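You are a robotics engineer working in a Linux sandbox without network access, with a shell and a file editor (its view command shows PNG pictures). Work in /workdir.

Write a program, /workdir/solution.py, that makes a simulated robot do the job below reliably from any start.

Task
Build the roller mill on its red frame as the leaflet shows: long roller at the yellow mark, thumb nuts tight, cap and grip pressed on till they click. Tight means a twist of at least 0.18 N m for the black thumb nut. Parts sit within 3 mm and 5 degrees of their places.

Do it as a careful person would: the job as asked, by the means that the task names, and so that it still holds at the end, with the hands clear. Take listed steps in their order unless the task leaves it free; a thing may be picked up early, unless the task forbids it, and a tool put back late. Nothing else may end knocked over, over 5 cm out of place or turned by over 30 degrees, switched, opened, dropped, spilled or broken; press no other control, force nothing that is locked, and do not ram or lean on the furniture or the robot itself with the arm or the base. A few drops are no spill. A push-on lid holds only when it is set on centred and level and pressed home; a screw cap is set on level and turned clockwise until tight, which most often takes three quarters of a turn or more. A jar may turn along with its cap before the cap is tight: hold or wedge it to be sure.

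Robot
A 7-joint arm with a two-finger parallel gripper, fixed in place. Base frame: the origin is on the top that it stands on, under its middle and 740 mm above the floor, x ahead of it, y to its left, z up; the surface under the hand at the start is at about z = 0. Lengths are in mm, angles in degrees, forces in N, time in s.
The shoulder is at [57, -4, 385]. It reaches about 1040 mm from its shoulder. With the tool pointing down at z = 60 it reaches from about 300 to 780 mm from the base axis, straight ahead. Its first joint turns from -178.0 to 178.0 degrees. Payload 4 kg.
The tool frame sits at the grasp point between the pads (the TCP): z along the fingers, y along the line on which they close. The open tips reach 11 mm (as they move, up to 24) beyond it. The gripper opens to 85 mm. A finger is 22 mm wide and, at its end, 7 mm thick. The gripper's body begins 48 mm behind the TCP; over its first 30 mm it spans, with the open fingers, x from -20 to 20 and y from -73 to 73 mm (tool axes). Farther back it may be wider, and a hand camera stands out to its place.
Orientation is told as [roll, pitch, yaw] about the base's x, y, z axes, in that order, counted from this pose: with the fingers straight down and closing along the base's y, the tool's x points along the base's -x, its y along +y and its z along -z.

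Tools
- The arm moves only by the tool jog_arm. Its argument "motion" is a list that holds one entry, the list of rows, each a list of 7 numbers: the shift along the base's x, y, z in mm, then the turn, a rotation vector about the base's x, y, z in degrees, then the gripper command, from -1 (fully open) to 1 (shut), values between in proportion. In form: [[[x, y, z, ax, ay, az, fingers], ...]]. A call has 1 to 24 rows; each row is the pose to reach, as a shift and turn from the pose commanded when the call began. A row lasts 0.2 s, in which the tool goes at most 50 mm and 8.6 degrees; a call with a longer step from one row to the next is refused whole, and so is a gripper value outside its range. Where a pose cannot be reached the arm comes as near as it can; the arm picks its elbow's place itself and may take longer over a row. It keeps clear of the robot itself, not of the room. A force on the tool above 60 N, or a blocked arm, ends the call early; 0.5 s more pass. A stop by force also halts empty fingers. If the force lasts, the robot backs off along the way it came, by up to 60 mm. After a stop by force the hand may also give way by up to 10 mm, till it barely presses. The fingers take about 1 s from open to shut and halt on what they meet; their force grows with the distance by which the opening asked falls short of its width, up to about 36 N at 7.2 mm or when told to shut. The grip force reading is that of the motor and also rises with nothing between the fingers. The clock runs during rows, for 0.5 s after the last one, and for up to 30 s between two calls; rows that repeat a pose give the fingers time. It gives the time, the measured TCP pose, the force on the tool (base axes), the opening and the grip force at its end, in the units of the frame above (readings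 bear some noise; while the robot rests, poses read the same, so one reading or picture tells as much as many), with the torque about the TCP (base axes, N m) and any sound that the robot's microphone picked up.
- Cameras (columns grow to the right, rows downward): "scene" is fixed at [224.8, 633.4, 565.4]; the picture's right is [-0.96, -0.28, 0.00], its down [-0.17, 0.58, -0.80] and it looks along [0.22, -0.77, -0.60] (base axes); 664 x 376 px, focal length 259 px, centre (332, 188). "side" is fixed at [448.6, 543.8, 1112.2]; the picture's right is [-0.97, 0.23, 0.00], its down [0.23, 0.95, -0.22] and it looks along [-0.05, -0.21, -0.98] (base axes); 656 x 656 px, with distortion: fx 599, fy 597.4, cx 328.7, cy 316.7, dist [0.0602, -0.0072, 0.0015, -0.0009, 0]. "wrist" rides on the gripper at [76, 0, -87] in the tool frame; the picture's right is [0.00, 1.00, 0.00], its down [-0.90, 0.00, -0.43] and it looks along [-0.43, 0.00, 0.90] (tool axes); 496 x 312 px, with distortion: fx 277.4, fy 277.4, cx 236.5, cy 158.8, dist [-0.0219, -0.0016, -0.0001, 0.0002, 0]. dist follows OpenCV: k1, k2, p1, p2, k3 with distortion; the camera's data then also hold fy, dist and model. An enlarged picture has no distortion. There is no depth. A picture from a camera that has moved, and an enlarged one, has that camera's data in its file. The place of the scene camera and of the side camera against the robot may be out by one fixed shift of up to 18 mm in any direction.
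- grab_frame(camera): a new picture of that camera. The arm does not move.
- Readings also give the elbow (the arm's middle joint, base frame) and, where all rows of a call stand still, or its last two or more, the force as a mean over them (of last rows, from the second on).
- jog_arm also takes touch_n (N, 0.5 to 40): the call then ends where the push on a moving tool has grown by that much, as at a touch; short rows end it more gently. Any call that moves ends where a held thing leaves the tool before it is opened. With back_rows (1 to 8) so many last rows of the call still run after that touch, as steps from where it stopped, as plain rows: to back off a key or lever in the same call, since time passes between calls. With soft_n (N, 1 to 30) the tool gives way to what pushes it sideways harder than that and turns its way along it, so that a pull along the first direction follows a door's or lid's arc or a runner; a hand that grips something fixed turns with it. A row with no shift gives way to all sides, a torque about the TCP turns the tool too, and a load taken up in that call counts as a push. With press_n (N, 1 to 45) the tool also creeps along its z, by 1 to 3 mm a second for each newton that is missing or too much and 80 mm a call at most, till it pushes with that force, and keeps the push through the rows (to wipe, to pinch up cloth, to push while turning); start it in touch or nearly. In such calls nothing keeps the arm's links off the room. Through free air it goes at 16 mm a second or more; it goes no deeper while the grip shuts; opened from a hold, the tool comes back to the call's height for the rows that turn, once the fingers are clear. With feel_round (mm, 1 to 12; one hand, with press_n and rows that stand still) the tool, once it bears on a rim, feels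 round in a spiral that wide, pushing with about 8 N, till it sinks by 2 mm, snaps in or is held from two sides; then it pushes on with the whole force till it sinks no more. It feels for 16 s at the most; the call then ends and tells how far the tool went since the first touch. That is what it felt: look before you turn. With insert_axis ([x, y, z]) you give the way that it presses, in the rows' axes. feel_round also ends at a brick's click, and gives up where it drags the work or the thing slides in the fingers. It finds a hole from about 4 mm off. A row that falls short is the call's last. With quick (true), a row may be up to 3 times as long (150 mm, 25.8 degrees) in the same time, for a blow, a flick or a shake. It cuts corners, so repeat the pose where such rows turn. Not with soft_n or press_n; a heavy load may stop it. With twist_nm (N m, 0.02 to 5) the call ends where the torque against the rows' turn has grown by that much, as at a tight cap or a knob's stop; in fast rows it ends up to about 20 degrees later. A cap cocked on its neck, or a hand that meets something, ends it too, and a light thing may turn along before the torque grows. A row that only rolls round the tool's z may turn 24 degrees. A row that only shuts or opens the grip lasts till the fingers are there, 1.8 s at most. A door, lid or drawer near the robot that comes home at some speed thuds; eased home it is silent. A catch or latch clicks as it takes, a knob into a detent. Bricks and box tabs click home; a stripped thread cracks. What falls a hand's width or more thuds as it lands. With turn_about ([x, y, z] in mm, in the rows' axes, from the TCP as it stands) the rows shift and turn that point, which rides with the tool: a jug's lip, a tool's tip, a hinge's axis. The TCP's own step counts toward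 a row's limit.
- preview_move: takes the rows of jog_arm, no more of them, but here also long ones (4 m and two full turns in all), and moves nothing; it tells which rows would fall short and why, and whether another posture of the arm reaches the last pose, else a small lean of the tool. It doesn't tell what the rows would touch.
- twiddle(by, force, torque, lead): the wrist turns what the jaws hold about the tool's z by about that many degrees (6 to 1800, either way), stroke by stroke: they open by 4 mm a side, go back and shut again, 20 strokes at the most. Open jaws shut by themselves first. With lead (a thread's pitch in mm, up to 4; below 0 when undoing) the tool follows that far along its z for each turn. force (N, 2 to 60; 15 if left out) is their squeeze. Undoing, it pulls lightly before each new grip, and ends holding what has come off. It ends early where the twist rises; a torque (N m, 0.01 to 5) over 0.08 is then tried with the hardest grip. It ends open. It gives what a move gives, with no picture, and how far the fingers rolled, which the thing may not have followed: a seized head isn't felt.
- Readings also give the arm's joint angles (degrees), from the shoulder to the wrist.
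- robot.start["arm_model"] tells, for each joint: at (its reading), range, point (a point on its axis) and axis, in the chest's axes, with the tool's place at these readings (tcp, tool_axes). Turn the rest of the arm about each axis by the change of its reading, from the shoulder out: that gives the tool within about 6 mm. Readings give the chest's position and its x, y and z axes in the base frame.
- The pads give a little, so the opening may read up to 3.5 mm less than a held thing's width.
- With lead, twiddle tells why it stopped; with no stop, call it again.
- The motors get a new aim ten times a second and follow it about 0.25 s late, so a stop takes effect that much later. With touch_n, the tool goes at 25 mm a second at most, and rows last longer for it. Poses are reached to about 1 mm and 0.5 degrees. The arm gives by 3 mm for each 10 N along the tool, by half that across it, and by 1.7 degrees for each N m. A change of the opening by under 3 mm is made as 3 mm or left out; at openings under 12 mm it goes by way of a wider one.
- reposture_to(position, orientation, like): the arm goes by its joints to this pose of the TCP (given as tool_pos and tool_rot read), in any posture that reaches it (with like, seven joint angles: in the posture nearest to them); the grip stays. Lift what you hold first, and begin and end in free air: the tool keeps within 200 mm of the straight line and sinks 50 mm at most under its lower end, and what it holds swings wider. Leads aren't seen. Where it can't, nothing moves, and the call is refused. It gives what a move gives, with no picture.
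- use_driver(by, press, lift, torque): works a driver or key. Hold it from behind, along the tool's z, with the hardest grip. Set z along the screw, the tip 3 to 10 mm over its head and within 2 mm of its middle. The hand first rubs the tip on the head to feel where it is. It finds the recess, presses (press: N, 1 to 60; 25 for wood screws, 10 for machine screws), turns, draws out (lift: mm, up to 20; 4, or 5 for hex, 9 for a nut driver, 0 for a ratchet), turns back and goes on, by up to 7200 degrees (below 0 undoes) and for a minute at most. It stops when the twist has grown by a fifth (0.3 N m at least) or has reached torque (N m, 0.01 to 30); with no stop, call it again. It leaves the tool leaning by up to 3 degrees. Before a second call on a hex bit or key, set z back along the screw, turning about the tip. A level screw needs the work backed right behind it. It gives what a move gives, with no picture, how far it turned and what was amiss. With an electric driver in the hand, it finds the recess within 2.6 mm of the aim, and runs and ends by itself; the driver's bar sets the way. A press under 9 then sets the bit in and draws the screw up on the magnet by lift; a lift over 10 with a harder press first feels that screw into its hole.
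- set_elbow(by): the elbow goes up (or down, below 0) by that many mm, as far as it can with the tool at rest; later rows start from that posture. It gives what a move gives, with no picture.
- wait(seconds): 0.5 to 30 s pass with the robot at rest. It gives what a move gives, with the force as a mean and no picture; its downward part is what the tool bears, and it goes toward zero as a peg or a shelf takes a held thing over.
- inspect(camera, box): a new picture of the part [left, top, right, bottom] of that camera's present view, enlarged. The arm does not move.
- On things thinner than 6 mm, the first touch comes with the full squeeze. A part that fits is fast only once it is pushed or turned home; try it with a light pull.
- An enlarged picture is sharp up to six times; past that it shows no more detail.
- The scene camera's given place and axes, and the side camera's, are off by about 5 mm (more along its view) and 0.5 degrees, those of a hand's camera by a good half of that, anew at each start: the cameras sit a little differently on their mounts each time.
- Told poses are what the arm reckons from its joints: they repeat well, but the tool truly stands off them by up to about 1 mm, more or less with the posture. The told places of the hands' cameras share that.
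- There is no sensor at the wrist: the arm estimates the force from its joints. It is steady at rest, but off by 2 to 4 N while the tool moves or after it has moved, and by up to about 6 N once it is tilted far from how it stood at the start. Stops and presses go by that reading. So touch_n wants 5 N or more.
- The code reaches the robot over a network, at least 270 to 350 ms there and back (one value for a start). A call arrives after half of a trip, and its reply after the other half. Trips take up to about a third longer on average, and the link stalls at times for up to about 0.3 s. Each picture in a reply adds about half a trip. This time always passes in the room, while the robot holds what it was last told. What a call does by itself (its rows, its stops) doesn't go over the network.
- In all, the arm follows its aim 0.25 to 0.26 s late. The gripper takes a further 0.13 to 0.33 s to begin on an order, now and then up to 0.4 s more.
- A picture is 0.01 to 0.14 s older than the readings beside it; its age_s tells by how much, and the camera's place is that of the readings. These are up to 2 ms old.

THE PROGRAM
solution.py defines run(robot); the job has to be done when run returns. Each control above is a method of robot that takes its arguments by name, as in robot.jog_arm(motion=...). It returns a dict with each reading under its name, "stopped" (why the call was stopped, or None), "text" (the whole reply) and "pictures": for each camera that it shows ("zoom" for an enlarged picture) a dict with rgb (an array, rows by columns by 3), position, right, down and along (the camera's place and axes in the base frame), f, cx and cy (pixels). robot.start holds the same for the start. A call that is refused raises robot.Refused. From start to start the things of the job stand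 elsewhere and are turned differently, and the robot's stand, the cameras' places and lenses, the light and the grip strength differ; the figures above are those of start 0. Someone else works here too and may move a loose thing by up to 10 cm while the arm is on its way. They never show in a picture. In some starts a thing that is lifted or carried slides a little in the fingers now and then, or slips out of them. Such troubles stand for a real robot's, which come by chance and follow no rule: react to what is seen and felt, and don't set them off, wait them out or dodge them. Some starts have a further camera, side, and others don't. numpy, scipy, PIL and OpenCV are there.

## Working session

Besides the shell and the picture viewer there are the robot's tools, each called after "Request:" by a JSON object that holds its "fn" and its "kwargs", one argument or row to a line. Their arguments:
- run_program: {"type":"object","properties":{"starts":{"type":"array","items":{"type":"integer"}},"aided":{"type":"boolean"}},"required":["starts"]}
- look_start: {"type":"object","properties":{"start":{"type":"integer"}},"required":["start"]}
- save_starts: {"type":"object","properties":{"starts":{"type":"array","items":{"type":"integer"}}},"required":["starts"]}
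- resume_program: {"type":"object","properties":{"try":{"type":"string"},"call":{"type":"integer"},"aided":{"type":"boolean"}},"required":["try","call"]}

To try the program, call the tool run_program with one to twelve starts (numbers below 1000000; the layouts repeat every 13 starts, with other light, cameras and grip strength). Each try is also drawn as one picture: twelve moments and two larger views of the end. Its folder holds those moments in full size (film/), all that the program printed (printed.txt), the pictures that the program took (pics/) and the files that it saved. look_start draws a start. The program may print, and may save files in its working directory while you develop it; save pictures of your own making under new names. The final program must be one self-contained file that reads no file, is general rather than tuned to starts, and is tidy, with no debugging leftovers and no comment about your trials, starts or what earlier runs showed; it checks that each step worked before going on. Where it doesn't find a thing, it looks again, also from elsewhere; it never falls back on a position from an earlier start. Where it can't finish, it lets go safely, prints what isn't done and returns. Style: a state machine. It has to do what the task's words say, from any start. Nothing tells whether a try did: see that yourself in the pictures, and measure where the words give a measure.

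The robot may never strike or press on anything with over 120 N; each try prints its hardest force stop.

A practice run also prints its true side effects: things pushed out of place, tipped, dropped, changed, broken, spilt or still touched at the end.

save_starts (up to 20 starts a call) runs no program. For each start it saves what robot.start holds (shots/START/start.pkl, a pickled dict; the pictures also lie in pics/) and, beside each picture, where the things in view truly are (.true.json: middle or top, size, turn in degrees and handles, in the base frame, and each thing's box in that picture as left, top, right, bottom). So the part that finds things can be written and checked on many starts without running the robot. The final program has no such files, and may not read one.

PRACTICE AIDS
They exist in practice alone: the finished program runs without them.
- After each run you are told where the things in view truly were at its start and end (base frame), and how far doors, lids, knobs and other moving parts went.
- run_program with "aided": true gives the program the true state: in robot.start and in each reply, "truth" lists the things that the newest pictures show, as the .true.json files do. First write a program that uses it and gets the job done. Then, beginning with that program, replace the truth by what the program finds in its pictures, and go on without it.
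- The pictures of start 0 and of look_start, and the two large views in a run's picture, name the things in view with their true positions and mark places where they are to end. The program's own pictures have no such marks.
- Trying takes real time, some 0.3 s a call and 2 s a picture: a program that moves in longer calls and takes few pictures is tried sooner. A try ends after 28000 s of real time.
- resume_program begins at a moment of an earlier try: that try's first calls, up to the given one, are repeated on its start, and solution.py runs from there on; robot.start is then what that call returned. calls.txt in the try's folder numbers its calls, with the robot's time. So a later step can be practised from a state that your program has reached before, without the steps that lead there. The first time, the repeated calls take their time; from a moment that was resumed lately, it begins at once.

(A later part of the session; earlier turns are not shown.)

```bash
cd /workdir; cat src/i_* src/k_*
```

```text
# ---------------------------------------------------------------- planning holds and ways

MOST_LEAN, MOST_STAGE_LEAN = 60, 83  # of the hand, where it takes a thing and where it puts one down
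STAGE_HEIGHT = 25.0
TALL = 66.0  # a drag would topple what is taller


@dataclass(frozen=True)
class Care:
    """The margins of a plan."""
    wary: float = 0.0  # the extra room left to loose things
    room: float = 0.8  # the least room between the hand and what it is not to touch
    air: float = FREE_AIR  # the room from which on the arm may move by its joints
    drops: tuple = (0, 1, 2.5, 4)  # the heights above its target at which a thing may be let go


CARES = (Care(wary=6, drops=(0, 1)), Care(wary=6), Care(), Care(air=7))
LEAST_CARE = Care(room=0.1, air=6, drops=(0, 1, 2.5, 4, 6.5))


@dataclass
class Reach:
    """A pose of the hand at a thing, and the pose in free air from which it goes there in a straight line."""
    pose: np.ndarray
    gate: np.ndarray
    joints: np.ndarray  # at the gate
    opening: float
    drop: float = 0.0  # how far above its target a held thing is let go


@dataclass
class Move:
    """How a thing is taken, and where it is put down for a new hold if it can't go straight to its seat.

    Without a hold, the shut fingertips press on it and drag it till they are at way_out.
    """
    thing: Thing
    hold: np.ndarray  # its pose in the tool
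    width: float
    reach: Reach
    way_out: np.ndarray
    stage: list = None


@lru_cache(maxsize=None)
def holds(kind, flip, lean, upright):
    """The ways to hold a kind with the tool at this turn and lean to its axis, as (cost, its pose in the tool, width)."""
    found = []
    sine, cosine = abs(heading(lean)[1::-1])
    for number, (x, low, high, width) in enumerate(kind.pinches):
        if kind.balance and not upright and not low < kind.balance < high:
            continue
        contact = np.linspace((x, 0, low), (x, 0, high), 30)
        for aside, deeper in product((0, -3, 3, -6, 6, -8.5, 8.5), (-4, -3, -2, -1, 0, 1.5, 3, 4.5, 6, 8)):
            depth = cosine * (high - low) / 2 + deeper
            tool = shift(*contact.mean(0)) @ hand_turn(flip, lean) @ shift(aside, 0, depth - tip(width))
            across, _, along = apply(inverse(tool), contact).T
            share = np.mean((abs(across) < 10.5) & (along < tip(width) + 0.01 - 2.5 * sine))
            if share * (high - low) >= min(0.45 * (high - low), 12):
                hands = [(round(width + 1.5), 0), (round(width + 10), 0), (round(width + 10), 8), (round(width + 10), 20)]
                points = np.vstack([fingers(gap).skin - UP * back for gap, back in hands])
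                if kind.shape.distance(apply(tool, points)).min() > 0.4:
                    cost = 0.25 * abs(deeper - 6 * sine) + 0.08 * abs(aside) + 3 * (1 - share) + 1.2 * min(number, 1)
                    found.append((cost, inverse(tool), width))
    return sorted(found, key=lambda hold: hold[0])


def alike(kind, pose):
    """The poses in which a thing can be held in the same way."""
    level = abs(pose[2, 2]) > 0.75
    if kind.period in (180, 360):
        return np.array([pose @ spin(z=turn) for turn in range(0, 360, kind.period)])
    return np.array([pose @ spin(z=turn) for turn in (range(0, 360, 15) if level else bearing(pose[2]) + np.array([0, 180]))])


@lru_cache(maxsize=None)
def two_ends(across, length, height):
    """A thing of this size, as a block that is pinched from end to end."""
    shape = Shape().solid(-across / 2, across / 2, -length / 2, length / 2, -height / 2, height / 2)
    return Kind("two ends", shape, ((0, max(-height / 2, -height / 5 - 2), height / 5, length),), period=180)


def handles(thing, turned, level):
    """What a thing can be held by: all of it (None), its handle or, if it is not upright nor to be turned over, its two ends."""
    kind, axis, slope = thing.kind, thing.pose[:3, 2], abs(thing.tilt - 90)
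    if kind.handle:
        return [None, kind.handle]
    if turned or slope > 80:
        return [None]
    across, skin = unit(np.cross(axis, UP)), apply(thing.pose, kind.shape.skin)
    along = axis if slope < 25 else np.cross(UP, across)
    axes = np.array([across, along, np.cross(across, along)]).T
    points = skin[skin[:, 2] > level + 1] @ axes
    size = np.ptp(points, axis=0)
    block = two_ends(*size.round(1)), inverse(thing.pose) @ rigid(axes, axes @ (points.min(0) + size / 2))
    return [None, block] if size[1] < WIDE_OPEN - 9 else [None]


def either_way(things):
    """The things, and a lying one whose ends are alike once more with its other end taken for its top."""
    for thing in things:
        yield thing
        if thing.kind.reversible and thing.tilt > 45:
            thing.pose = thing.upended
            yield thing


def lowest_tip(hand, width):
    corners = np.array([(x, y, tip(width), 1) for x in (-11, 11) for y in (-width / 2, width / 2)])
    return (hand[..., 2, :] @ corners.T).min(-1)


class Planner:
    def __init__(self, world):
        self.world = world
        self.care = Care()
        self.taken = ()  # the thing that the plan is about
        self.takings = {}  # what has been worked out for it
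        self.failed = []  # poses of the hand that have been tried in vain

    def untried(self, poses, costs):
        """The indices of the poses that are within reach and have not failed, cheapest first."""
        return [k for k in np.argsort(costs)[:np.isfinite(costs).sum()] if all(apart(poses[k], pose) > 5 for pose in self.failed)]

    def touches(self, points):
        return self.world.clearance(points, self.taken, self.care.wary, self.care.room) < self.care.room

    def fits(self, pose, gaps):
        return not any(self.touches(apply(pose, hand_points(round(gap))[::every])) for every, gap in product((13, 1), gaps))

    def gate(self, pose, way, points, least, thing, passing):
        """The first pose along this way at which the points are in free air, if the passing ones touch nothing."""
        for distance in np.arange(6, 220, 6.0):
            moved = shift(*way * distance) @ pose
            if distance >= least and self.world.clearance(apply(moved, points), thing) >= self.care.air:
                return moved
            if self.touches(apply(moved, passing)):
                return None
        return None

    def taking(self, thing, poses, width):
        """The easiest of these poses at which the hand can take the thing: (reach, way out), or None."""
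        poses = (pose for pose in poses[self.untried(poses, easiness(poses))]
                 if self.fits(pose, (width + 8, width)) and self.world.posture(pose) is not None)
        socketed = thing.corners[:, 2].min() > 25 or thing.corners[:, 2].min() < self.world.level(thing.middle) - 3
        ways = [UP] + [unit(UP + heading(a)) for a in range(0, 360, 45) if not socketed]
        for vertical, opening, pose in product((False, True)[:1 + (thing.tilt < 15)], (min(width + 13, WIDE_OPEN), width + 8), islice(poses, 6)):
            if not self.fits(pose, (opening,)):
                continue
            fingers_open, fingers_shut = hand_points(round(opening)), hand_points(round(width))
            gate = self.gate(pose, UP if vertical else -pose[:3, 2], fingers_open, 48, (), fingers_open)
            loaded = np.vstack([fingers_shut, apply(inverse(pose) @ thing.pose, thing.kind.shape.skin)])
            for way in ways if gate is not None else ():
                way_out = self.gate(pose, way, loaded, 24, self.taken, fingers_shut if socketed else loaded)
                joints = None if way_out is None else self.world.posture(gate, pose, way_out)
                if joints is not None:
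                    return Reach(pose, gate, joints, opening), way_out
        return None

    def placing(self, thing, hold, width, targets, height, sweep):
        """The easiest way to put a held thing at one of the targets from this height above it, or None.

        The fingers let go a little above the target where they need the room; sweep lists the turns that the hand makes there.
        """
        self.taken, drops = (thing,), self.care.drops
        poses = np.array(targets) @ inverse(hold)
        loaded = np.vstack([hand_points(round(width)), apply(hold, thing.kind.shape.skin)])

        def turned(k, above):
            return [turned_about(shift(z=above) @ poses[k], targets[k][:3, 3], spin(z=angle)) for angle in sweep]

        swept = np.array([turned(k, 0) for k in range(len(poses))])
        costs = easiness(swept.reshape(-1, 4, 4)).reshape(len(poses), -1).max(1) + easiness(shift(z=height) @ poses)
        roomy = (k for k in self.untried(poses, costs) if all(self.fits(pose, (width + 6,)) for pose in turned(k, drops[-1])))
        for above, opening, k in product(drops, (width + 10, width + 6), islice(roomy, 8)):
            hands = turned(k, above)
            if all(self.fits(pose, (opening, width)) for pose in hands):
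                gate = self.gate(hands[0], UP, loaded, height - above, self.taken, hand_points(round(opening)))
                joints = None if gate is None else self.world.posture(gate, *hands)
                if joints is not None:
                    return Reach(hands[0], gate, joints, opening, above)
        return None

    def placing_as_held(self, thing, hold, width, targets, height, sweep):
        """The same for a thing that is in the fingers, which leaves less to choose."""
        for self.care in (*CARES[1:3], LEAST_CARE):
            reach = self.placing(thing, hold, width, targets, height, sweep)
            if reach:
                return reach
        return None

    def options(self, thing, kind, pose, targets, most_lean):
        """The holds on a kind at this pose that suit the targets too, as (poses of the hand, hold, width), best first."""
        sources, level, options = alike(kind, pose), self.world.level(thing.middle), []
        for lean, flip in product(np.arange(-180, 180, 7.5), (0, 180) if kind.period in (180, 360) else (0,)):
            at_source, at_target = (np.degrees(np.arccos(np.clip(-(np.array(poses) @ hand_turn(flip, lean))[:, 2, 2], -1, 1)))
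                                    for poses in (sources, targets))
            if at_source.min() > MOST_LEAN + 1 or at_target.min() > most_lean + 1:
                continue
            usable = []
            for cost, hold, width in holds(kind, flip, lean, thing.tilt < 15 and targets[0][2, 2] > 0.95):
                poses = sources[at_source <= MOST_LEAN + 1] @ inverse(hold)
                poses = poses[lowest_tip(poses, width) > level + 1.25]
                fall = max(0, 1 - lowest_tip(targets[np.argmin(at_target)] @ inverse(hold), width))
                if len(poses) and fall < 4:
                    usable.append((cost + fall / 2 + at_source.min() / 15 + at_target.min() / 15, poses, hold, width))
            ease = easiness(usable[0][1]).min() if usable else np.inf
            options += [(cost + ease, *rest) for cost, *rest in usable[:4] + usable[4:20:3] if np.isfinite(ease)]
        return [option[1:] for option in sorted(options, key=lambda option: option[0])]

    def move(self, thing, targets, height, most_lean, sweep=(0,), handle=None):
        """A way to take a thing that also serves to put it at one of the targets, or None."""
        self.taken = (thing,)
        kind, offset = handle or (thing.kind, np.eye(4))
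        for poses, hold, width in self.options(thing, kind, thing.pose @ offset, np.array(targets) @ offset, most_lean):
            key = thing, self.care.wary, self.care.air, poses.tobytes()
            if key not in self.takings:
                self.takings[key] = self.taking(thing, poses, width)
            if self.takings[key]:
                reach, way_out = self.takings[key]
                hold = inverse(reach.pose) @ thing.pose if thing.kind.period or handle else hold
                if self.placing(thing, hold, width, targets, height, sweep):
                    return Move(thing, hold, width, reach, way_out)
        return None

    def free_spots(self, thing):
        """Places on the bare table with room round them, where the arm works easily."""
        world = self.world
        spots = np.array([heading(a) * radius for a, radius in product(range(-90, 84, 4), range(420, 640, 30))])
        spots = spots[world.inside_table(spots) > 70]
        room = np.array([min([world.clearance(spot + [(0, 0, 1.0), (0, 0, 15.0), (0, 0, 60.0)], (thing,), 0, 110, False)]
                             + [norm(spot - place) - 30 for place in world.clutter]) for spot in spots])
        chosen = []
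        for k in np.argsort(norm(spots - thing.middle) / 30 - room):
            if room[k] > 0.5 * thing.kind.size[:2].max() + 25 and all(norm(spots[k] - spot) > 70 for spot in chosen):
                chosen.append(spots[k])
        return chosen[:4]

    def stages(self, thing):
        """Sets of poses in which a thing can be put down on the table: the most upright first, and last as it is now."""
        kind, spots = thing.kind, self.free_spots(thing)
        attitudes = [[spin(y=tilt) @ spin(z=roll) for roll in range(0, 360, {0: 180, 60: 15}.get(kind.period, kind.period) if tilt else 360)]
                     for tilt in kind.put_at]
        if thing.tilt > kind.put_at[0] - 10:
            attitudes.append([rigid(pose[:3, :3]) for pose in (thing.pose, *alike(kind, thing.pose)[:2])])
        for turns, spot in product(attitudes, spots):
            yield [shift(*spot) @ spin(z=yaw) @ rest for yaw, rest in product(range(0, 360, 30), map(kind.resting, turns))]

    def direct(self, thing, step, seats, cares=CARES):
        """A move that takes a thing to its seat, or None."""
        for self.care in cares:
            move = self.move(thing, seats, step.entry + LOOK_HEIGHT, step.most_lean, step.sweep)
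            if move:
                return move
        return None

    def leads_on(self, thing, stage, step, seats):
        """Those poses of a stage from which a thing can go on to its seat, or at least be put down more upright."""
        pose, care, verdicts = thing.pose, self.care, {}

        def verdict(there):
            axes = tuple(np.rint(10 * there[:3, 2 * (thing.kind.period < 180):3]).flat)
            if axes not in verdicts:
                thing.pose = there
                better = (each for each in self.stages(thing) if tilt_of(each[0]) < thing.tilt - 20)
                verdicts[axes] = bool(self.direct(thing, step, seats, CARES[2:3])
                                      or any(self.move(thing, each, STAGE_HEIGHT, MOST_STAGE_LEAN) for each in islice(better, 1)))
            return verdicts[axes]

        kept = list(filter(verdict, stage))
        thing.pose, self.care = pose, care
        return kept

    def restage(self, thing, step, seats):
        """A move that puts a thing down out of the way, or where it is easier to take, or None."""
        for stage in self.stages(thing):
            turn = tilt_of(stage[0]) - thing.tilt
            for self.care, handle in product(CARES[1:], handles(thing, turn < -1, self.world.level(thing.middle))) if turn < 1 else ():
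                move = stage and self.move(thing, stage, STAGE_HEIGHT, MOST_STAGE_LEAN, handle=handle)
                if move and thing.kind is step.kind:
                    stage = self.leads_on(thing, stage, step, seats)
                    move = stage and self.move(thing, stage, STAGE_HEIGHT, MOST_STAGE_LEAN, handle=handle)
                if move:
                    move.stage = stage
                    return move
        return None

    def dragging(self, thing):
        """A move that drags a thing toward a free spot, to where it has more room, or None."""
        world, skin = self.world, apply(thing.pose, thing.kind.shape.skin)
        self.taken, self.care = (thing,), CARES[-1]
        spots = np.array(self.free_spots(thing) + [EASY_RADIUS * unit(thing.middle)])
        top = skin[np.argmax(skin[:, 2] - norm((skin - thing.middle)[:, :2]))]

        def room(way):
            return world.clearance(skin + way, self.taken, 0, 80, False)

        ways = [heading(a) * far for a, far in product(range(0, 360, 15), (25, 50, 80))]
        ways = [way for way, inside in zip(ways, world.inside_table(thing.middle + ways)) if inside > min(60, norm(way))
                and all(room(way * share + 2 * UP) > min(room(2 * UP), 0) - 1.5 for share in steps(0.1, 1, 0.1))]
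        for way in sorted(ways, key=lambda way: norm(spots - thing.middle - way).min() / 4 - room(way + 12 * UP))[:12]:
            poses = np.array([shift(*top) @ hand_turn(bearing(way) + turn, lean) @ shift(-11 * np.sign(lean), 0, -tip(0))
                              for lean, turn in product((0, -20, 20, -40, 40), range(0, 360, 30))])
            for pose in poses[self.untried(poses, easiness(poses) + np.arange(len(poses)) / 6)]:
                if all(self.fits(shift(*way * share) @ pose, (0,)) for share in steps(0, 1, 0.2)):
                    gate = self.gate(pose, UP, hand_points(0), 24, (), hand_points(0))
                    joints = None if gate is None else world.posture(gate, pose, shift(*way) @ pose)
                    if joints is not None:
                        return Move(thing, None, 0, Reach(pose, gate, joints, 0), shift(*way) @ pose)
        return None

    def moves(self, things, neighbours, step, seats):
        """The moves to try, best first: a thing to its seat or to a better place, a neighbour out of the way, a drag."""
        yield from (self.direct(thing, step, seats) for thing in either_way(things) if thing.kind is step.kind)
        yield from (self.restage(thing, step, seats) for thing in either_way(things + neighbours))
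        yield from (self.dragging(thing) for thing in things if np.ptp(thing.corners[:, 2]) < TALL)

    def plan(self, step, seats):
        """The next move toward a step, or None. Whatever lies on its seat is dealt with first."""
        world, seated, self.takings = self.world, Thing(step.kind, seats[0]), {}
        parts = sorted(world.loose(step.kind), key=lambda thing: (round(thing.tilt / 45), norm(thing.middle - seated.middle)))
        neighbours = [other for thing in parts[:1] for other in world.near(thing, 45) + world.near(seated, 30) if other not in parts]
        moves = chain(self.moves(world.near(seated, 3), [], step, seats), self.moves(parts, neighbours, step, seats))
        return next(filter(None, moves), None)


# ---------------------------------------------------------------- the mill as it grows

SEEN = 0.3  # the least match of a part that others partly hide
PLAY = {PANEL: (2.2, 2.5), CRANK: (6, 7), GRIP: (9, 9), CAP: (5, 5)}  # how far a part may stand off and lean while the work goes on
WOBBLES = {PANEL: [spin(y=lean) for lean in (0, -3, 3)],
           CAP: [shift(x, y) for x, y in product((0, -2, 2), repeat=2)],
           CRANK: [spin(z=turn) @ spin(y=sag) for turn, sag in product(steps(-12, 12, 3), (0, -2.5, 2.5))],
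           GRIP: [turned_about(np.eye(4), (-CRANK_PIN, 0, -9), spin(y=sag, z=turn)) for turn, sag in product((0, -3, 3), (0, 3, 6))]}
TILTS = [spin(*lean * heading(a)) for lean, a in product((5, 10, 15, 20), range(0, 360, 30))]  # of a part that was struck


class Mill:
    def __init__(self, world, camera, finder):
        self.world, self.camera, self.finder = world, camera, finder
        self.steps = leaflet_steps()
        self.home = None  # the frame's pose as the calibration found it

    @property
    def frame(self):
        return self.world.one(FRAME)

    def next_step(self):
        return next((step for step in self.steps if step.thing is None), None)

    def unchecked(self):
        return [step for step in self.steps if step.thing and not step.checked and self.carrier(step)]

    def doubt(self, *kinds):
        """Has these parts checked again, if the plate does not hold them yet."""
        for step in self.steps:
            step.checked &= step.kind not in kinds or bool(self.built(PLATE))

    def undo(self, step):
        """Takes a step's part for a loose one again; what rides on it is checked once it is back."""
        step.thing.loose, step.thing = True, None
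        for other in self.steps:
            other.checked &= other.carrier is not step

    def built(self, kind):
        return [step.thing for step in self.steps if step.kind is kind and step.thing]

    def missing(self):
        """The kinds of which too few are known."""
        return [kind for kind in dict.fromkeys(step.kind for step in self.steps)
                if len(self.world.all(kind)) < sum(step.kind is kind for step in self.steps)]

    def carrier(self, step):
        return step.carrier.thing if step.carrier else self.frame

    def seats(self, step):
        """The poses in which a step's part is in place. The grip is held so that it can swing with the dipping crank."""
        seat = self.carrier(step).pose @ shift(*step.at) @ spin(z=30 * (step.kind is CRANK))
        if step.kind is CRANK:
            return [min((seat @ spin(z=turn) for turn in range(0, 360, 60)), key=lambda pose: abs(self.crank_error(pose)))]
        turns = (0, -15, 15, 165, 180, 195) if step.kind is GRIP else range(0, 360, step.kind.period or 15)
        return [seat @ spin(z=turn) for turn in turns]

    def yaw(self, pose):
        return bearing((inverse(self.frame.pose) @ pose)[:3, 0])

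    def crank_error(self, pose):
        return wrap(self.yaw(pose) - CRANK_TURN)

    def crank_place(self):
        """The crank's pose when it lies level and points as the leaflet shows."""
        seat = self.seats(next(step for step in self.steps if step.kind is CRANK))[0]
        return seat @ spin(z=-self.crank_error(seat))

    def move_by(self, change):
        for thing in [self.frame] + [step.thing for step in self.steps if step.thing]:
            thing.pose = change @ thing.pose

    def outline(self):
        """The shape of the frame, with the plate once that is on, and the things that may hide it."""
        plates = self.built(PLATE)
        return PLATED_FRAME if plates else FRAME.shape, self.world.blockers(self.frame, *plates)

    def refit(self):
        """Finds the mill anew from where the hand stands, as the arm's own error differs from place to place."""
        view, (shape, blockers) = self.camera.look([self.frame, *self.built(PLATE)][-1].corners, 8), self.outline()
        pose, match = locate([view], shape, self.home, (1, 1, 0.7, 0, 0, 0.3), blockers, COARSE)
        note("  mill", view.number, "match", match, "off home", (pose - self.home)[:3, 3], rotvec(pose @ inverse(self.home))[2])  #D
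        if match > SEEN:
            self.move_by(pose @ inverse(self.frame.pose))

    def go_see(self, point, facing=None):
        """Takes the camera close to a point of the mill; tells whether it got there."""
        there = self.camera.go_see(point, 240, 25, facing)
        if there:
            self.refit()
        return there

    def sight(self, step):
        """Looks closely at the hole, slot or pin that takes a step's part."""
        carrier, seat = self.carrier(step), self.seats(step)[0]
        if carrier.kind is CRANK:
            pose, match = self.wobble_fit(self.camera.look(carrier.corners, 12), carrier)
        elif step.kind is CAP:
            view, blockers = self.camera.look(apply(carrier.pose, CRANKED_END.points), 14, 7), self.world.blockers(carrier, *self.built(CRANK))
            pose, match = locate_near(view, CRANKED_END, carrier.pose, (1, 1, 0, 0, 0, 0), blockers)
        elif carrier.kind in SHAFT_ENDS:
            pose, match = self.finder.shaft_end(carrier, (1, 1, 0, 0, 0, 6))
        else:
            view = self.camera.look(apply(seat, step.kind.corners * (1, 1, 0) + UP * step.entry), 8, 7)
            shape, blockers = self.outline() if carrier is self.frame else (carrier.kind.shape, self.world.blockers(carrier))
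            pose, match = locate([view], shape, carrier.pose, (0.5, 0.5, 0, 0, 0, 0), blockers, COARSE[1:])
        note("  sight", len(_LOG["views"]) - 1, carrier.kind.name, "match", match, "by", (pose - carrier.pose)[:3, 3], rotvec(pose @ inverse(carrier.pose))[2])  #D
        if match > SEEN and carrier is self.frame:
            self.move_by(pose @ inverse(carrier.pose))
        elif match > SEEN:
            carrier.pose = pose

    def wobble_fit(self, view, thing):
        """The pose and match of a part that is in place, or nearly: it may stand high, and some can lean or turn."""
        shape, blockers = thing.kind.shape, self.world.blockers(thing)

        def best_of(starts, spread):
            fits = (locate([view], shape, start, spread, blockers, COARSE[1:], start) for start in starts)
            return best((pose, match - 0.02 * (pose - thing.pose)[2, 3]) for pose, match in fits)

        starts = [thing.pose @ shift(z=high) @ way for high, way in product((0, 4), WOBBLES.get(thing.kind, [np.eye(4)]))]
        fit = best_of(starts, (0.5, 0.5, 0.7, 0.3, 1 if thing.kind in WOBBLES else 0.3, 3))
        if fit[1] < GOOD_MATCH:
            starts = [slide(view, shape, thing.pose, 4, blockers, 2.0)[1]] + [thing.pose @ tilt for tilt in TILTS if thing.kind in SHAFT_ENDS]
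            fit = best([fit, best_of(starts, (0.7, 0.7, 0.7, 1, 1, 3))])
        return fit

    def sighting(self, thing):
        """Where a picture shows a part that has been put in place: (whether it sits there, pose, match)."""
        view, kind = self.camera.look(thing.corners, 8), thing.kind
        pose, match = self.wobble_fit(view, thing)
        off, lean = apply(pose, kind.middle) - thing.middle, angle_between(pose[:3, 2], thing.pose[:3, 2])
        note("  check", view.number, kind.name, "match", match, "by", off, rotvec(inverse(thing.pose) @ pose))  #D
        most_off, most_lean = PLAY.get(kind, (2.2, 5))
        sits = match > SEEN and norm(off[:2]) < most_off and off[2] < 3 and lean < most_lean
        if sits and kind not in (CRANK, GRIP, CAP):
            spread = np.multiply((0.3, 0.3, 0, 0, 0, 3), kind is not PLATE)
            pose = locate([view], kind.shape, thing.pose, spread, self.world.blockers(thing), COARSE[1:])[0]
        return sits, pose, match

    def search_seat(self, step):
        """Looks whether a missing part has fallen onto its own place. If it has slid all the way down, it may stay there."""
        seat, kind = self.seats(step)[0], step.kind
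        if self.go_see(apply(seat, UP * step.entry / 2)):
            view = self.camera.look(apply(seat, np.vstack([kind.corners, kind.corners + UP * step.entry])), 10)
            starts = [seat @ shift(z=high) @ spin(z=turn) for high, turn in product(steps(0, step.entry, 3), lies(kind, seat))]
            pose, match = best(locate([view], kind.shape, start, (0.7, 0.7, 1.5, 2, 2, 4), self.world.blockers(), COARSE) for start in starts)
            note("  seat search", view.number, match, (pose - seat)[:3, 3])  #D
            if match > CLEAR_MATCH:
                self.world.things.append(Thing(kind, pose))
                if apart(pose, nearest(self.seats(step), pose)) < 3 and kind in (BUSH, PANEL, WASHER, TUBE, PLATE):
                    step.thing, step.checked = self.world.things[-1], False
                    step.thing.pose, step.thing.loose = nearest(self.seats(step), pose), False
```

```bash
cd /workdir; grep -n "HARNESS" -A60 runs/037_start60/log.txt | grep -A60 "long" | cut -c1-230 | head -90; cat src/c_* | sed -n 1,166p
```

```text
254:[295] HARNESS DROP long roller [600.48 120.49 108.06]
255-[297]    read 372.7 [599.9 120.3 140.5] F [0.3 0.7 1.2] gap 9.5  
256-[297] TROUBLE dropped by the harness 
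257-[297] STATE RECOVER long roller
258-[298]    read 374.1 [599.9 120.3 140.5] F [0.3 1.  1. ] gap 9.5  
259-[298] STATE FIT long roller
260-[299]   travel 2 legs to [357.37 219.87 208.96] [ 36.46  24.96   0.   117.13  -0.04  38.09  23.56] [[389.0, 189.0, 239.0]]
261-[301]    read 376.8 [388.1 188.9 239. ] F [-0.2 -0.3 -3.9] gap 8.5  
262-[301]    read 378.1 [363.2 222.6 222.3] F [ 3.5 -1.9 23.7] gap 12.4  
263-[301]    read 379.4 [363.3 222.7 221. ] F [ 3.6 -1.7 20.9] gap 12.8  
264-[302]   load poor 76 0.11
265-[307]   load 76 long roller match 0.15 by [ 0.15  0.25 -0.06] [ 0.15  0.18 -0.  ] gap 12.8 F 20.9
266-[310]   mill 78 match 0.69 off home [ 0.42  0.43 -0.03] -0.03
267-[311]   sight 79 bush match 0.39 by [ 0.02 -0.15  0.  ] -0.0
268-[312]    read 386.4 [366.2 223.2 218.5] F [ 6.  -0.5 -1.6] gap 9.2 stopped in row 3: the force on the tool changed by as much as was asked; the commanded pose now lies on the row's line, as far along as the tool got stopped in
269-[312] TROUBLE the hand was stopped on its way 
270-[312] STATE RECOVER long roller
271-[313]    read 387.7 [366.  223.2 218.5] F [ 5.7 -0.4 -1.2] gap 9.2  
272-[314]    read 388.9 [365.5 224.  223.5] F [ 5.2  0.1 -4.1] gap 8.8  
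273-[314] STATE PUT_DOWN long roller
274-[314]   travel 2 legs to [374.89 388.1  131.34] [50.91 45.19  0.   94.78 -0.09 40.21  9.17] [[366.0, 269.0, 224.0]]
275-[315]    read 390.4 [364.9 268.7 222.6] F [-0.4 -0.2 -3.7] gap 8.8  
276-[317]    read 392.3 [375.2 388.2 131. ] F [-0.1  0.2 -2.9] gap 8.8  
277-[318]    read 393.6 [375.  388.  131.1] F [-0.2 -0.1 -3.1] gap 8.8  
278-[319]   load poor 80 0.2
279-[323]   load 80 long roller match 0.35 by [-2.94 -0.1  -5.51] [-0.24 11.23  0.14] gap 8.8 F -3.1
280-[323]   travel 1 legs to [379.11 395.02 124.82] [51.86 52.84  0.   79.3   1.51 59.19  7.4 ] []
281-[326]    read 399.7 [380.1 396.6 128.6] F [-0.7  0.4  4.6] gap 8.5  
282-[327]    read 401.0 [380.1 396.5 128.6] F [-0.7  0.2  4.5] gap 8.5  
283-[328]   load poor 82 0.22
284-[332]   load 82 long roller match 0.33 by [-4.63 -0.19 -5.42] [ 0.22 -3.98 -0.23] gap 8.5 F 4.5
285-[332]   travel 1 legs to [380.23 396.78 119.32] [51.68 51.13  0.   84.    1.23 52.22  7.43] []
286-[335]    read 406.4 [382.1 400.  128.4] F [-1.2  0.1 12.4] gap 8.5  
287-[336]    read 407.7 [382.1 400.  128.4] F [-1.2  0.1 12.4] gap 8.5  
288-[337]   load poor 84 0.4
289-[340]   load 84 long roller match 0.44 by [-1.94  0.1  -3.89] [ 0.19 -0.43 -0.14] gap 8.5 F 12.4
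290-[340]   travel 1 legs to [380.76 397.97 115.29] [51.79 51.39  0.   84.34  1.4  51.18  7.07] []
291-[343]    read 412.8 [383.7 402.5 127.8] F [ 0.1  1.  17.2] gap 8.5  
292-[343]    read 414.1 [383.7 402.5 127.8] F [ 0.1  0.9 17.3] gap 8.5  
293-[344]   load poor 86 0.44
294-[348]   load 86 long roller match 0.48 by [-0.03 -0.1   0.01] [ 0.   -1.91 -0.  ] gap 8.5 F 17.3
295-[348]   travel 1 legs to [380.59 397.47 115.66] [51.62 50.24  0.   86.83  1.13 47.95  7.38] []
296-[350]    read 419.4 [383.1 401.9 127.5] F [-0.7  0.8 16.3] gap 8.5  
297-[351]    read 420.7 [383.1 401.9 127.5] F [-0.7  1.  16.4] gap 8.5  
298-[352]   load poor 88 0.43
299-[355]   load 88 long roller match 0.47 by [-0.36  0.04 -0.05] [ 0.06 -0.75 -0.02] gap 8.5 F 16.4
300-[358]    read 426.0 [383.8 404.  124.8] F [-0.3  0.7 -2.4] gap 8.5 stopped in row 3: the force on the tool changed by as much as was asked; the commanded pose now lies on the row's line, as far along as the tool got stopped in
301-[358] TROUBLE the hand was stopped on its way 
302-[358] STATE RECOVER long roller
303-[359]    read 427.3 [383.8 404.  124.7] F [-0.5  0.6 -2.4] gap 8.5  
304-[359] STATE FIT long roller
305-[359]   travel 2 legs to [368.72 220.26 193.51] [ 33.66  29.49   0.   112.93  -3.44  41.31 -31.22] [[368.0, 266.0, 194.0]]
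306-[362]    read 430.7 [367.9 265.9 193.4] F [-0.3  1.  -3.4] gap 8.5  
307-[363]    read 431.9 [368.6 220.2 193.6] F [ 0.3  0.8 -3.1] gap 8.5  
308-[364]    read 433.3 [368.6 220.5 193.4] F [ 0.2  0.9 -3.1] gap 8.5  
309-[365]   load poor 90 0.49
310-[370]   load 90 long roller match 0.53 by [-1.49  0.12 -0.  ] [-0.04 -1.5   0.01] gap 8.5 F -3.1
311-[370]   travel 1 legs to [355.05 231.79 193.71] [ 40.29  27.78   0.   116.26   4.31  37.11  61.03] []
312-[375]    read 443.2 [355.4 231.6 193.9] F [ 0.1  0.3 -3.7] gap 8.5  
313-[376]    read 444.5 [355.4 231.6 193.8] F [ 0.1  0.4 -3.5] gap 8.5  
314-[376]   load poor 92 0.35
--
624:[778] HARNESS DROP spacer tube [622.83 318.35 142.92]
625-[780]    read 929.7 [623.7 317.4 178.1] F [-0.2  0.4 -0.2] gap 0.0  
626-[780] TROUBLE dropped by the harness 
627-[780] STATE RECOVER spacer tube at the other side
628-[780]    read 931.0 [623.7 317.4 178.1] F [-0.2  0.2  0. ] gap 0.0  
629-[780] STATE FIND_PARTS spacer tube at the other side
630-[782]    read 934.0 [623.7 317.4 178.2] F [-0.1  0.5 -0.3] gap 85.1  
631-[782]   travel 1 legs to [649.33 238.34 382.31] [ 24.42  38.75   0.    56.38   5.13  73.98 -25.36] []
632-[783]    read 936.0 [649.2 237.5 382.5] F [-1.8  0.4  0. ] gap 85.1  
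633-[783]    read 937.2 [649.1 238.1 381.8] F [-1.6  0.7  0.2] gap 85.1  
634-[784]   refit 159 tray match 0.93 by [-2.36  2.88  0.04] [ 0.    0.   -1.58]
635-[784]   travel 1 legs to [630.12 319.12 357.31] [ 32.25  42.72   0.    53.5    6.64  73.69 -33.55] []
636-[784]    read 939.3 [629.9 319.2 356.6] F [0.2 0.1 0.7] gap 85.1  
637-[784]    read 940.6 [630.1 318.7 357.1] F [0.3 0.2 0.4] gap 85.1  
638-[785]   travel 1 legs to [396.99 150.21 357.31] [ 28.85   4.37   0.   113.     7.28  52.31 -32.79] []
639-[786]    read 944.0 [528.3 237.9 377.1] F [ 1.1  0.6 -0.9] gap 85.1  
640-[787]    read 946.3 [396.8 149.8 357.7] F [0.8 1.2 0.3] gap 85.1  
641-[788]    read 947.6 [397.1 150.1 357.4] F [0.7 1.1 0.2] gap 85.1  
642-[789]   travel 1 legs to [216.5  302.59 357.31] [ 71.11   2.42   0.   115.12  11.34  55.39 -56.99] []
643-[790]    read 951.3 [216.1 302.6 357.6] F [ 0.5 -0.5  0.7] gap 85.1  
644-[791]    read 952.6 [216.4 302.8 357.7] F [ 0.7 -0.8  0.8] gap 85.1  
645-[792]   travel 1 legs to [770.8  185.04 349.72] [13.42 44.48  0.   55.59 -3.38 55.12  7.9 ] []
646-[793]    read 956.4 [480.5 354.3 372.2] F [-0.7  0.1 -0.3] gap 85.1  
647-[794]    read 959.4 [771.  184.7 349.3] F [-0.6  0.2  1. ] gap 85.1  
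648-[795]    read 960.7 [770.7 185.  349.3] F [-0.6  0.1  0.6] gap 85.1  
649-[797]   travel 1 legs to [ 636.5  -117.41  357.31] [-15.12  33.1    0.    71.16  -7.52  66.06  37.59] []
650-[799]    read 964.7 [ 636.4 -117.3  357.4] F [-0.2  1.1  0.4] gap 85.1  
651-[800]    read 966.0 [ 636.7 -117.2  357.3] F [-0.2  1.3  0.8] gap 85.1  
# ---------------------------------------------------------------- the things of the job

HOLE, SLOT, ROD, CRANK_PIN = 17.0, 41.5, 66.0, 66.3
MARK = [(20.9, 39, 14.3), (17, 43, 14.3), (25, 43, 14.3)]  # points of the yellow mark on the frame
LEAFLET_LEAN = 30


@dataclass(eq=False)
class Kind:
    """A sort of thing. Its z axis is the one that points up in the finished mill."""
    name: str
    shape: Shape
    pinches: tuple = ()  # where the pads may take it: (x, lowest z, highest z, width along y)
    tilts: tuple = (0,)  # the turns about y at which it rests on a level top
    period: int = 0  # the turn about z after which it looks the same; 0 for a round thing
    rolls: tuple = ()  # the turns about x at which it rests too
    put_at: tuple = (0, 90)  # the tilts at which it may be let go on the table
    reversible: bool = False  # either end may point up
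    warm: bool = False  # bronze, wood, yellow or red, rather than grey
    black: bool = False
    balance: float = None  # the height of a heavy thing's centre of mass: held far beside it, the thing swings
    berth: float = 0.0  # the room that the hand always leaves it
    handle: tuple = None  # a round part of it by which it can be fetched from any side: (kind, pose)

    @cached_property
    def corners(self):
        return np.vstack(self.shape.hulls)

    @cached_property
    def middle(self):
        return (self.corners.min(0) + self.corners.max(0)) / 2

    @cached_property
    def size(self):
        return np.ptp(self.corners, axis=0)

    @cached_property
    def rests(self):
        return [self.resting(spin(y=tilt)) for tilt in self.tilts] + [self.resting(spin(x=roll)) for roll in self.rolls]

    def resting(self, turn):
        """Its pose at this turn on a level top, with its middle over the origin."""
        pose = turn @ shift(*-self.middle)
        return shift(z=-apply(pose, self.corners)[:, 2].min()) @ pose


@dataclass(eq=False)
class Thing:
    kind: Kind
    pose: np.ndarray
    loose: bool = True
    score: float = 1.0  # how sure its finding was

    @property
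    def middle(self):
        return apply(self.pose, self.kind.middle)

    @property
    def corners(self):
        return apply(self.pose, self.kind.corners)

    @property
    def tilt(self):
        return tilt_of(self.pose)

    @property
    def upended(self):
        return turned_about(self.pose, self.middle, spin(*180 * self.pose[:3, 1]))


def frame_shape():
    """The frame on its board; the yellow mark lies at +x, +y."""
    shape = Shape(1.5).solid(-110, 110, -50, 50, 0, 14).rectangle(-109.7, 109.7, -49.7, 49.7, 14)
    shape.solid(-83, 83, -28.9, 28.9, 14, 30).rectangle(-83, 83, -28.9, 28.9, 30).solid(-131, 131, -12, 12, 0, 4)
    for side in (-1, 1):
        shape.ring(8.5, 30, side * HOLE).core(4, 30, 125.3, side * ROD).ring(3.05, 126.3, side * ROD)
        x = side * SLOT
        shape.solid(x - 5.7, x + 5.7, -28.3, 28.3, 30, 41.5).rectangle(x - 5.7, x + 5.7, -28.3, 28.3, 41.5)
        shape.rectangle(x - 3.05, x + 3.05, -25.5, 25.5, 41.5)
    return shape.rectangle(6, 35.8, 31.6, 47.5, 14.3).outline([(20.9, 32.3), (9.2, 46.4), (32.6, 46.4)], 14.3)


def tray_shape():
    shape = Shape(2).solid(-110, 110, -95, 95, 0, 28).rectangle(-110, 110, -95, 95, 28)
    for x in (-80, -25):
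        shape.ring(9, 28, x, 60).ring(9, 28, x, 5).ring(6, 28, x, -60)
    for y in (60, 5):
        shape.core(7, 28, 36, 30, y).core(3.4, 36, 43.7, 30, y).core(3.4, 28, 50, 85, y)
    return shape.solid(29, 41, -84, -26, 28, 40).solid(79, 91, -84, -26, 28, 40)


def leaflet_shape():
    """The leaflet's sheet, with z up along it and y toward its reader."""
    shape = Shape(5).solid(-210, 210, -130, 0, 0, 297)
    for x in (-210, 210):
        shape.line((x, 0, 0), (x, 0, 297))
    return shape.line((-210, 0, 0), (210, 0, 0)).line((-210, 0, 297), (210, 0, 297))


def roller_shape(hexagon_top):
    shape = Shape(0.8).cylinder(5, 0, 14).cylinder(16.2, 14, 74, top=1, foot=1).cylinder(5, 74, 100.3)
    return shape.core(4.6, 100.3, hexagon_top)


def shaft_end(hexagon_top):
    """The hexagon of a roller's shaft, which shows how the roller is turned."""
    return Shape(0.4).core(4.2, 100, hexagon_top - 1.1).hexagon(8.66, hexagon_top - 1, 102)


def gear_shape():
    tooth = [(13.55, -2.8, 0), (19.65, -1.05, 0), (19.65, 1.05, 0), (13.55, 2.8, 0)]
    teeth = np.vstack([apply(spin(z=30 * k), tooth) for k in range(12)])[:, :2]
    shape = Shape(0.6).core(19.6, 0, 8).outline(teeth, 0).outline(teeth, 8).cylinder(9.55, 8, 20)
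    for tooth_tip in teeth[norm(teeth) > 19]:
        shape.line((*tooth_tip, 0), (*tooth_tip, 8))
    return shape.hexagon(9.05, 0).hexagon(9.05, 20)


def crank_shape():
    shape = Shape(0.8).cylinder(10.55, 0, 10).cylinder(4, 9, 36, CRANK_PIN, top=0.75).block(7, 75.8, -6.55, 6.55, 0, 8.9)
    hexagon = [heading(30 + 60 * k)[:2] * 5.22 for k in range(6)]
    return shape.outline(hexagon, 0).outline(hexagon, 10)


def with_plate(shape, foot):
    for side, z in product((-1, 1), (foot, foot + 12)):
        shape.ring(8.5, z, side * HOLE).ring(4.7, z, side * ROD)
    return shape.block(-83, 83, -28, 28, foot, foot + 12)


FRAME = Kind("frame", frame_shape(), period=360)
TRAY = Kind("tray", tray_shape(), period=360)
LEAFLET = Kind("leaflet", leaflet_shape(), period=360, berth=6)
BUSH = Kind("bush", Shape(0.6).cylinder(8, 0, 10.5, foot=1).cylinder(11, 10.5, 18, top=0.5).ring(6.55, 18).ring(5.6, 0),
            ((0, 11, 17.6, 22), (0, 1, 10, 16)), (0, 73, 90, 180), warm=True)
PANEL = Kind("cheek panel", Shape(1.2).block(-2.4, 2.4, -24.9, 24.9, 0, 73.3),
             ((0, 50, 72, 50), (-2.4, 46, 54, 50), (2.4, 46, 54, 50)), (0, 90), 180, rolls=(90,),
             put_at=(90,), reversible=True)
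ROLLER_PINCHES = ((0, 77, 112, 10), (0, 37, 59, 32.4))
LONG_ROLLER = Kind("long roller", roller_shape(129).cylinder(3.4, 129, 138, top=0.75), ROLLER_PINCHES, (0, 90), balance=48)
SHORT_ROLLER = Kind("short roller", roller_shape(119).ring(3.6, 119), ROLLER_PINCHES, (0, 90), balance=47)
WASHER = Kind("washer", Shape(0.6).cylinder(11.9, 0, 5).ring(6.1, 5), ((0, 0, 5, 24),), put_at=(0,), reversible=True)
TUBE = Kind("spacer tube", Shape(0.8).cylinder(7.9, 0, 74).ring(4.6, 74).ring(4.6, 0), ((0, 50, 73, 16),), (0, 90),
            reversible=True)
PLATE = Kind("bearing plate", with_plate(Shape(1.2), 0), ((0, 1.5, 12, 56), (-30, 1.5, 12, 56), (30, 1.5, 12, 56)),
             period=180, rolls=(90,), put_at=(0,), reversible=True, warm=True)
NUT = Kind("thumb nut", Shape(0.6).cylinder(9, 0, 4.6).cylinder(14.1, 4.6, 16.2, top=0.5).ring(4.85, 16.2).ring(4.85, 0),
           ((0, 5, 15.6, 28.5),), (0, 90, 180), black=True)
GEAR = Kind("gear", gear_shape(), ((0, 9.5, 20, 19), (0, 0.5, 7.5, 39)), (0, 90, 130, 180), 60, put_at=(0, 60, 90))
PIN = Kind("crank pin", Shape(0.8).cylinder(4, 9, 36).core(32, 0, 11), ((0, 15, 35, 8),))
CRANK = Kind("crank", crank_shape(), ((24, 1.3, 8.9, 13),), (0, 161), 360, rolls=(90, -90), put_at=(0, 35, 65),
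             handle=(PIN, shift(CRANK_PIN)))
CAP = Kind("cap", Shape(0.6).cylinder(9.55, 0, 13.8, top=2).ring(4, 0), ((0, 1.3, 11.6, 19),), (0, 90, 180), warm=True)
GRIP = Kind("grip", Shape(0.7).cylinder(11.05, 0, 40.1, top=3, foot=1).ring(5.3, 0).ring(11.05, 28.1),
            ((0, 12, 36, 22),), (0, 90, 180), warm=True)

MIRRORS = (LONG_ROLLER, SHORT_ROLLER, TUBE)  # their flanks take on the colours round them
PLATED_FRAME = with_plate(frame_shape(), 104)
SHAFT_ENDS = {LONG_ROLLER: shaft_end(130).cylinder(3.4, 130, 138, top=0.75),
              SHORT_ROLLER: shaft_end(119).hexagon(6.65, 119)}
CRANKED_END = Shape(0.5).cylinder(10.55, 120, 130).cylinder(3.4, 130, 138, top=0.75)  # the long roller's, with the crank's hub
TRAY_PLACES = [(WASHER, (30, 60, 36.3)), (WASHER, (30, 5, 36.3)), (TUBE, (85, 60, 28)), (TUBE, (85, 5, 28)),
               (PANEL, (35, -55, 28)), (PANEL, (85, -55, 28))]

# ---------------------------------------------------------------- the robot's own shape
```

```bash
cd /workdir; cat dev/debug.py | head -120; cat dev/z5.py; cat dev/ov2.py; grep -n "found \(spacer tube\|long roller\|short roller\)" runs/03[1-7]_*/log.txt | awk '$(NF-1)>45 || $(NF-2)>45' | grep -v " 0.0 0\.\| 0\.[0-9]* 0\.[0-9]* $" | cut -c1-200 | head -60
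```

```text
import pickle, time, re
np.set_printoptions(precision=2, suppress=True, linewidth=190)
_LOG = dict(file=None, views=[], t0=time.time())


def note(*a):
    if _LOG["file"] is None:
        _LOG["file"] = open("log.txt", "w")
    print(f"[{time.time() - _LOG['t0']:.0f}]", *[round(float(x), 2) if isinstance(x, (float, np.floating)) else x for x in a], file=_LOG["file"], flush=True)


def extra(text):
    known = ("t:", "tool_", "wrist_force", "moment", "finger_gap", "grip_force", "joint angles", "elbow", "chest", "joints allow", "mean force", "stopped:", "picture", "zoom")
    return " | ".join(l for l in text.split("\n") if l.strip() and not l.strip().startswith(known))[:400]


def keep(view, arm):
    view.number = len(_LOG["views"])
    _LOG["views"].append(1)
    ok, png = cv2.imencode(".png", view.rgb.astype(np.uint8))
    state = [(t.kind.name, t.pose, t.loose) for t in arm.world.things]
    with open("views.pkl", "ab") as f:
        pickle.dump(dict(png=png, given=view.given, told=view.told, pose=view.pose, f=view.focal, c=view.centre, gap=arm.gap, hand=arm.pose, state=state,
                         joints=arm.joints, table=arm.world.table, below=arm.world.unknown_below, load=arm.load.kind.name if arm.load else None, hold=arm.hold), f)


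def mark(job, state):
    w = job.world
    idx = lambda t: None if t is None or t not in w.things else w.things.index(t)
    d = dict(state=state.name, things=[(t.kind.name, t.pose, t.loose) for t in w.things], table=w.table, below=w.unknown_below,
             steps=[idx(s.thing) for s in job.mill.steps], correction=job.camera.correction, mount=job.camera.mount, blue=job.finder.blue,
             calls=_LOG.get("calls", 0), lens=_LOG["lens"], step=job.mill.next_step().name if job.mill.next_step() else "",  hand=job.arm.pose, aim=job.arm.aim, opening=job.arm.opening, joints=job.arm.joints, gap=job.arm.gap, focus=job.focus,
             home=job.mill.home, checked=[s.checked for s in job.mill.steps])
    with open("marks.pkl", "ab") as f:
        pickle.dump(d, f)


RESUME = None


class Counted:
    def __init__(self, robot):
        self._robot, self.start, self.Refused = robot, dict(robot.start), robot.Refused
        if RESUME:
            _LOG["calls"] = RESUME["calls"]
            self.start["pictures"] = {"wrist": dict(RESUME["lens"], rgb=np.zeros((312, 496, 3), np.uint8))}
        _LOG["lens"] = {k: v for k, v in self.start["pictures"]["wrist"].items() if k != "rgb"}

    def __getattr__(self, name):
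        def call(**kw):
            _LOG["calls"] = _LOG.get("calls", 0) + 1
            return getattr(self._robot, name)(**kw)
        return call


def restore(job, state):
    d = RESUME
    if not d:
        return state
    kinds = {k.name: k for k in globals().values() if isinstance(k, Kind)}
    w = job.world
    w.things = [Thing(kinds[n], p, l) for n, p, l in d["things"]]
    w.add_table(d["table"])
    w.unknown_below = d["below"]
    for s, i in zip(job.mill.steps, d["steps"]):
        s.thing = None if i is None else w.things[i]
    for s, c in zip(job.mill.steps, d.get("checked", [True] * 99)):
        s.checked = c
    job.mill.home = d.get("home", job.mill.frame.pose if job.mill.frame else None)
    job.camera.correction, job.camera.mount, job.finder.blue, job.focus = d["correction"], d["mount"], d["blue"], d["focus"]
    job.arm.aim, job.arm.opening = d["aim"], d["opening"]
    return State[d["state"]]


# all kinds tried on the identify views of the first survey; truth = where the parts were later taken
exec(open('dev/lib.py').read())
import re
ALL=list(dict.fromkeys(s.kind for s in leaflet_steps()))
for n in sys.argv[1].split(','):
    V=load(n); L=open(rundir(n)+'/log.txt').read().split('STATE PLAN')[0]
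    for m in re.finditer(r'identify (\d+) \[(.*?)\] (.*)',L):
        i=int(m[1]); at=np.array(m[2].split(),float); out=[]
        same=[j for j in (i-1,i,i+1) if j<len(V) and norm(V[j].eye-V[i].eye)<0.01 and V[j].focal>300 and norm(V[j].project(at)[0]-V[j].size/2)<60]
        for j in same:
            v=V[j]; w=world_of(v); small=v.focal==max(V[k].focal for k in same) and (len(same)>1 or v.focal>900)
            out+=recognise(v,at,22,[k for k in ALL if (k.size.max()<50)==small and k not in (WASHER,TUBE,PANEL)],w)
        seen={}
        for f in ranked(out): seen.setdefault((f.thing.kind.name[:6],round(f.thing.tilt)),(round(float(f.score),2),round(float(getattr(f.thing,'fringe',-1)),2)))
        print(n,i,at[:2].round(),[(*k,*s) for k,s in list(seen.items())[:3] if s[0]>0.25],flush=True)
# overlay of the state as it was just after the picture had been used (that of the next picture, moved with the hand for a load)
exec(open('dev/lib.py').read())
V=load(sys.argv[1]); idx=eval(sys.argv[2]); ims=[]; sc=float(sys.argv[4]) if len(sys.argv)>4 else 1
for i in idx:
    if i>=len(V): continue
    v=V[i]; n=V[min(i+1,len(V)-1)]; w=world_of(n)
    if n.d['load']:
        t=min(w.things,key=lambda t:norm((t.pose-n.d['hand']@n.d['hold']).ravel()))
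        t.pose=v.d['hand']@n.d['hold']
    im=cv2.resize(bgr(v),None,fx=sc,fy=sc,interpolation=cv2.INTER_CUBIC if sc>1 else cv2.INTER_AREA)
    if len(sys.argv)<=5:
        for t in w.things:
            if t.kind is not STAND: draw(v,t.kind.shape,t.pose,sc,im,(0,255,0),w.blockers(t))
    ims.append(label(im,v.number))
mont(ims,'view/a.png',int(sys.argv[3]))
runs/031_start16/log.txt:58:[166] found short roller [589.95 124.44  59.55] 0.0
runs/031_start16/log.txt:84:[258] found long roller [705.85 184.28  69.05] 0.0
runs/031_start16/log.txt:455:[932] found long roller [784.65 164.71  16.2 ] 90.0
runs/031_start16/log.txt:491:[968] found long roller [449.55 403.76  16.27] 90.0
runs/031_start18/log.txt:51:[150] found long roller [ 560.45 -312.63   69.07] 0.0
runs/031_start18/log.txt:62:[192] found short roller [ 478.28 -250.37   59.52] 0.0
runs/031_start20/log.txt:68:[183] found long roller [656.65 166.85  69.04] 0.0
runs/031_start20/log.txt:98:[270] found short roller [576.12 166.21  59.49] 0.0
runs/031_start22/log.txt:45:[120] found long roller [560.31 -35.43  69.05] 0.0
runs/031_start22/log.txt:311:[547] found short roller [519.59  33.    16.3 ] 90.0
runs/031_start22/log.txt:325:[596] found short roller [519.79  32.85  16.3 ] 90.0
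runs/031_start26/log.txt:55:[246] found short roller [578.21 137.76  59.56] 0.0
runs/031_start26/log.txt:88:[365] found long roller [678.39  78.4   69.05] 0.0
runs/031_start27/log.txt:72:[230] found short roller [594.87 132.57  59.5 ] 0.0
runs/031_start27/log.txt:92:[293] found long roller [735.33 135.6   69.  ] 0.0
runs/031_start28/log.txt:50:[97] found short roller [480.78 144.31  59.54] 0.0
runs/031_start28/log.txt:58:[154] found long roller [561.59 153.12  68.97] 0.0
runs/031_start30/log.txt:50:[130] found short roller [567.71 132.23  59.5 ] 0.0
runs/031_start30/log.txt:108:[323] found long roller [665.46 166.76  69.06] 0.0
runs/031_start34/log.txt:70:[177] found short roller [553.78  91.07  59.59] 0.0
runs/031_start34/log.txt:78:[217] found long roller [618.84  96.23  69.08] 0.0
runs/031_start36/log.txt:50:[124] found short roller [496.86 191.27  73.43] 0.0
runs/031_start36/log.txt:54:[170] found long roller [561.43 136.1   69.02] 0.0
runs/031_start37/log.txt:68:[200] found short roller [643.15 121.38  59.49] 0.0
runs/031_start37/log.txt:96:[353] found long roller [725.33 117.2   68.98] 0.0
runs/031_start38/log.txt:81:[288] found short roller [615.48 161.82  59.59] 0.0
runs/031_start38/log.txt:156:[398] found long roller [689.89 133.6   69.03] 0.0
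runs/032_start45/log.txt:170:[589] found short roller [588.56  91.13  16.17] 90.0 0.49 
runs/032_start46/log.txt:561:[979] found short roller [444.01 108.4   16.37] 90.0 0.54 
runs/032_start46/log.txt:672:[1128] found short roller [459.64 120.51  16.32] 90.0 0.48 
runs/032_start46/log.txt:718:[1196] found short roller [493.91 153.38  16.28] 90.0 0.53 
runs/032_start46/log.txt:1292:[1887] found spacer tube [595.94 139.91   7.88] 90.0 0.4 
runs/032_start46/log.txt:1496:[2159] found spacer tube [433.46 309.7   14.15] 87.63 0.59 
runs/032_start46/log.txt:1543:[2224] found spacer tube [611.16 152.68   7.82] 90.0 0.6 
runs/032_start46/log.txt:1660:[2365] found spacer tube [607.46 152.03   7.82] 90.0 0.41 
runs/032_start48/log.txt:158:[656] found short roller [518.67  34.25  16.26] 90.0 0.45 
runs/033_start54/log.txt:443:[497] found short roller [313.39  88.02  16.34] 90.0 0.46 
runs/037_start58/log.txt:93:[202] found short roller [587.86  91.75  16.22] 90.0 0.65 
runs/037_start59/log.txt:518:[651] found short roller [431.73 110.56  16.36] 90.0 0.58 
runs/037_start59/log.txt:884:[1061] found spacer tube [559.09 501.67   7.89] 90.0 0.52 
runs/037_start59/log.txt:1150:[1379] found spacer tube [586.57 473.71   7.91] 90.0 0.41 
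runs/037_start59/log.txt:1347:[1652] found spacer tube [713.56 336.29  41.31] 82.57 0.6 
runs/037_start59/log.txt:1600:[2064] found spacer tube [399.46 252.09  78.15] 88.55 0.51 
runs/037_start59/log.txt:1754:[2342] found spacer tube [631.09 409.21   7.89] 90.0 0.44 
runs/037_start59/log.txt:1979:[2723] found spacer tube [566.22 469.11   8.04] 90.0 0.46 
runs/037_start59/log.txt:2200:[3099] found spacer tube [718.93 313.96  28.87] 73.32 0.43 
runs/037_start59/log.txt:2253:[3187] found spacer tube [504.75 374.65   7.82] 90.0 0.74 
runs/037_start60/log.txt:401:[521] found long roller [363.88 394.14  16.15] 90.0 0.6 
runs/037_start61/log.txt:69:[119] found short roller [518.86  33.1   16.25] 90.0 0.59 
runs/037_start61/log.txt:418:[490] found short roller [566.43  87.04  16.3 ] 90.0 0.46 
```

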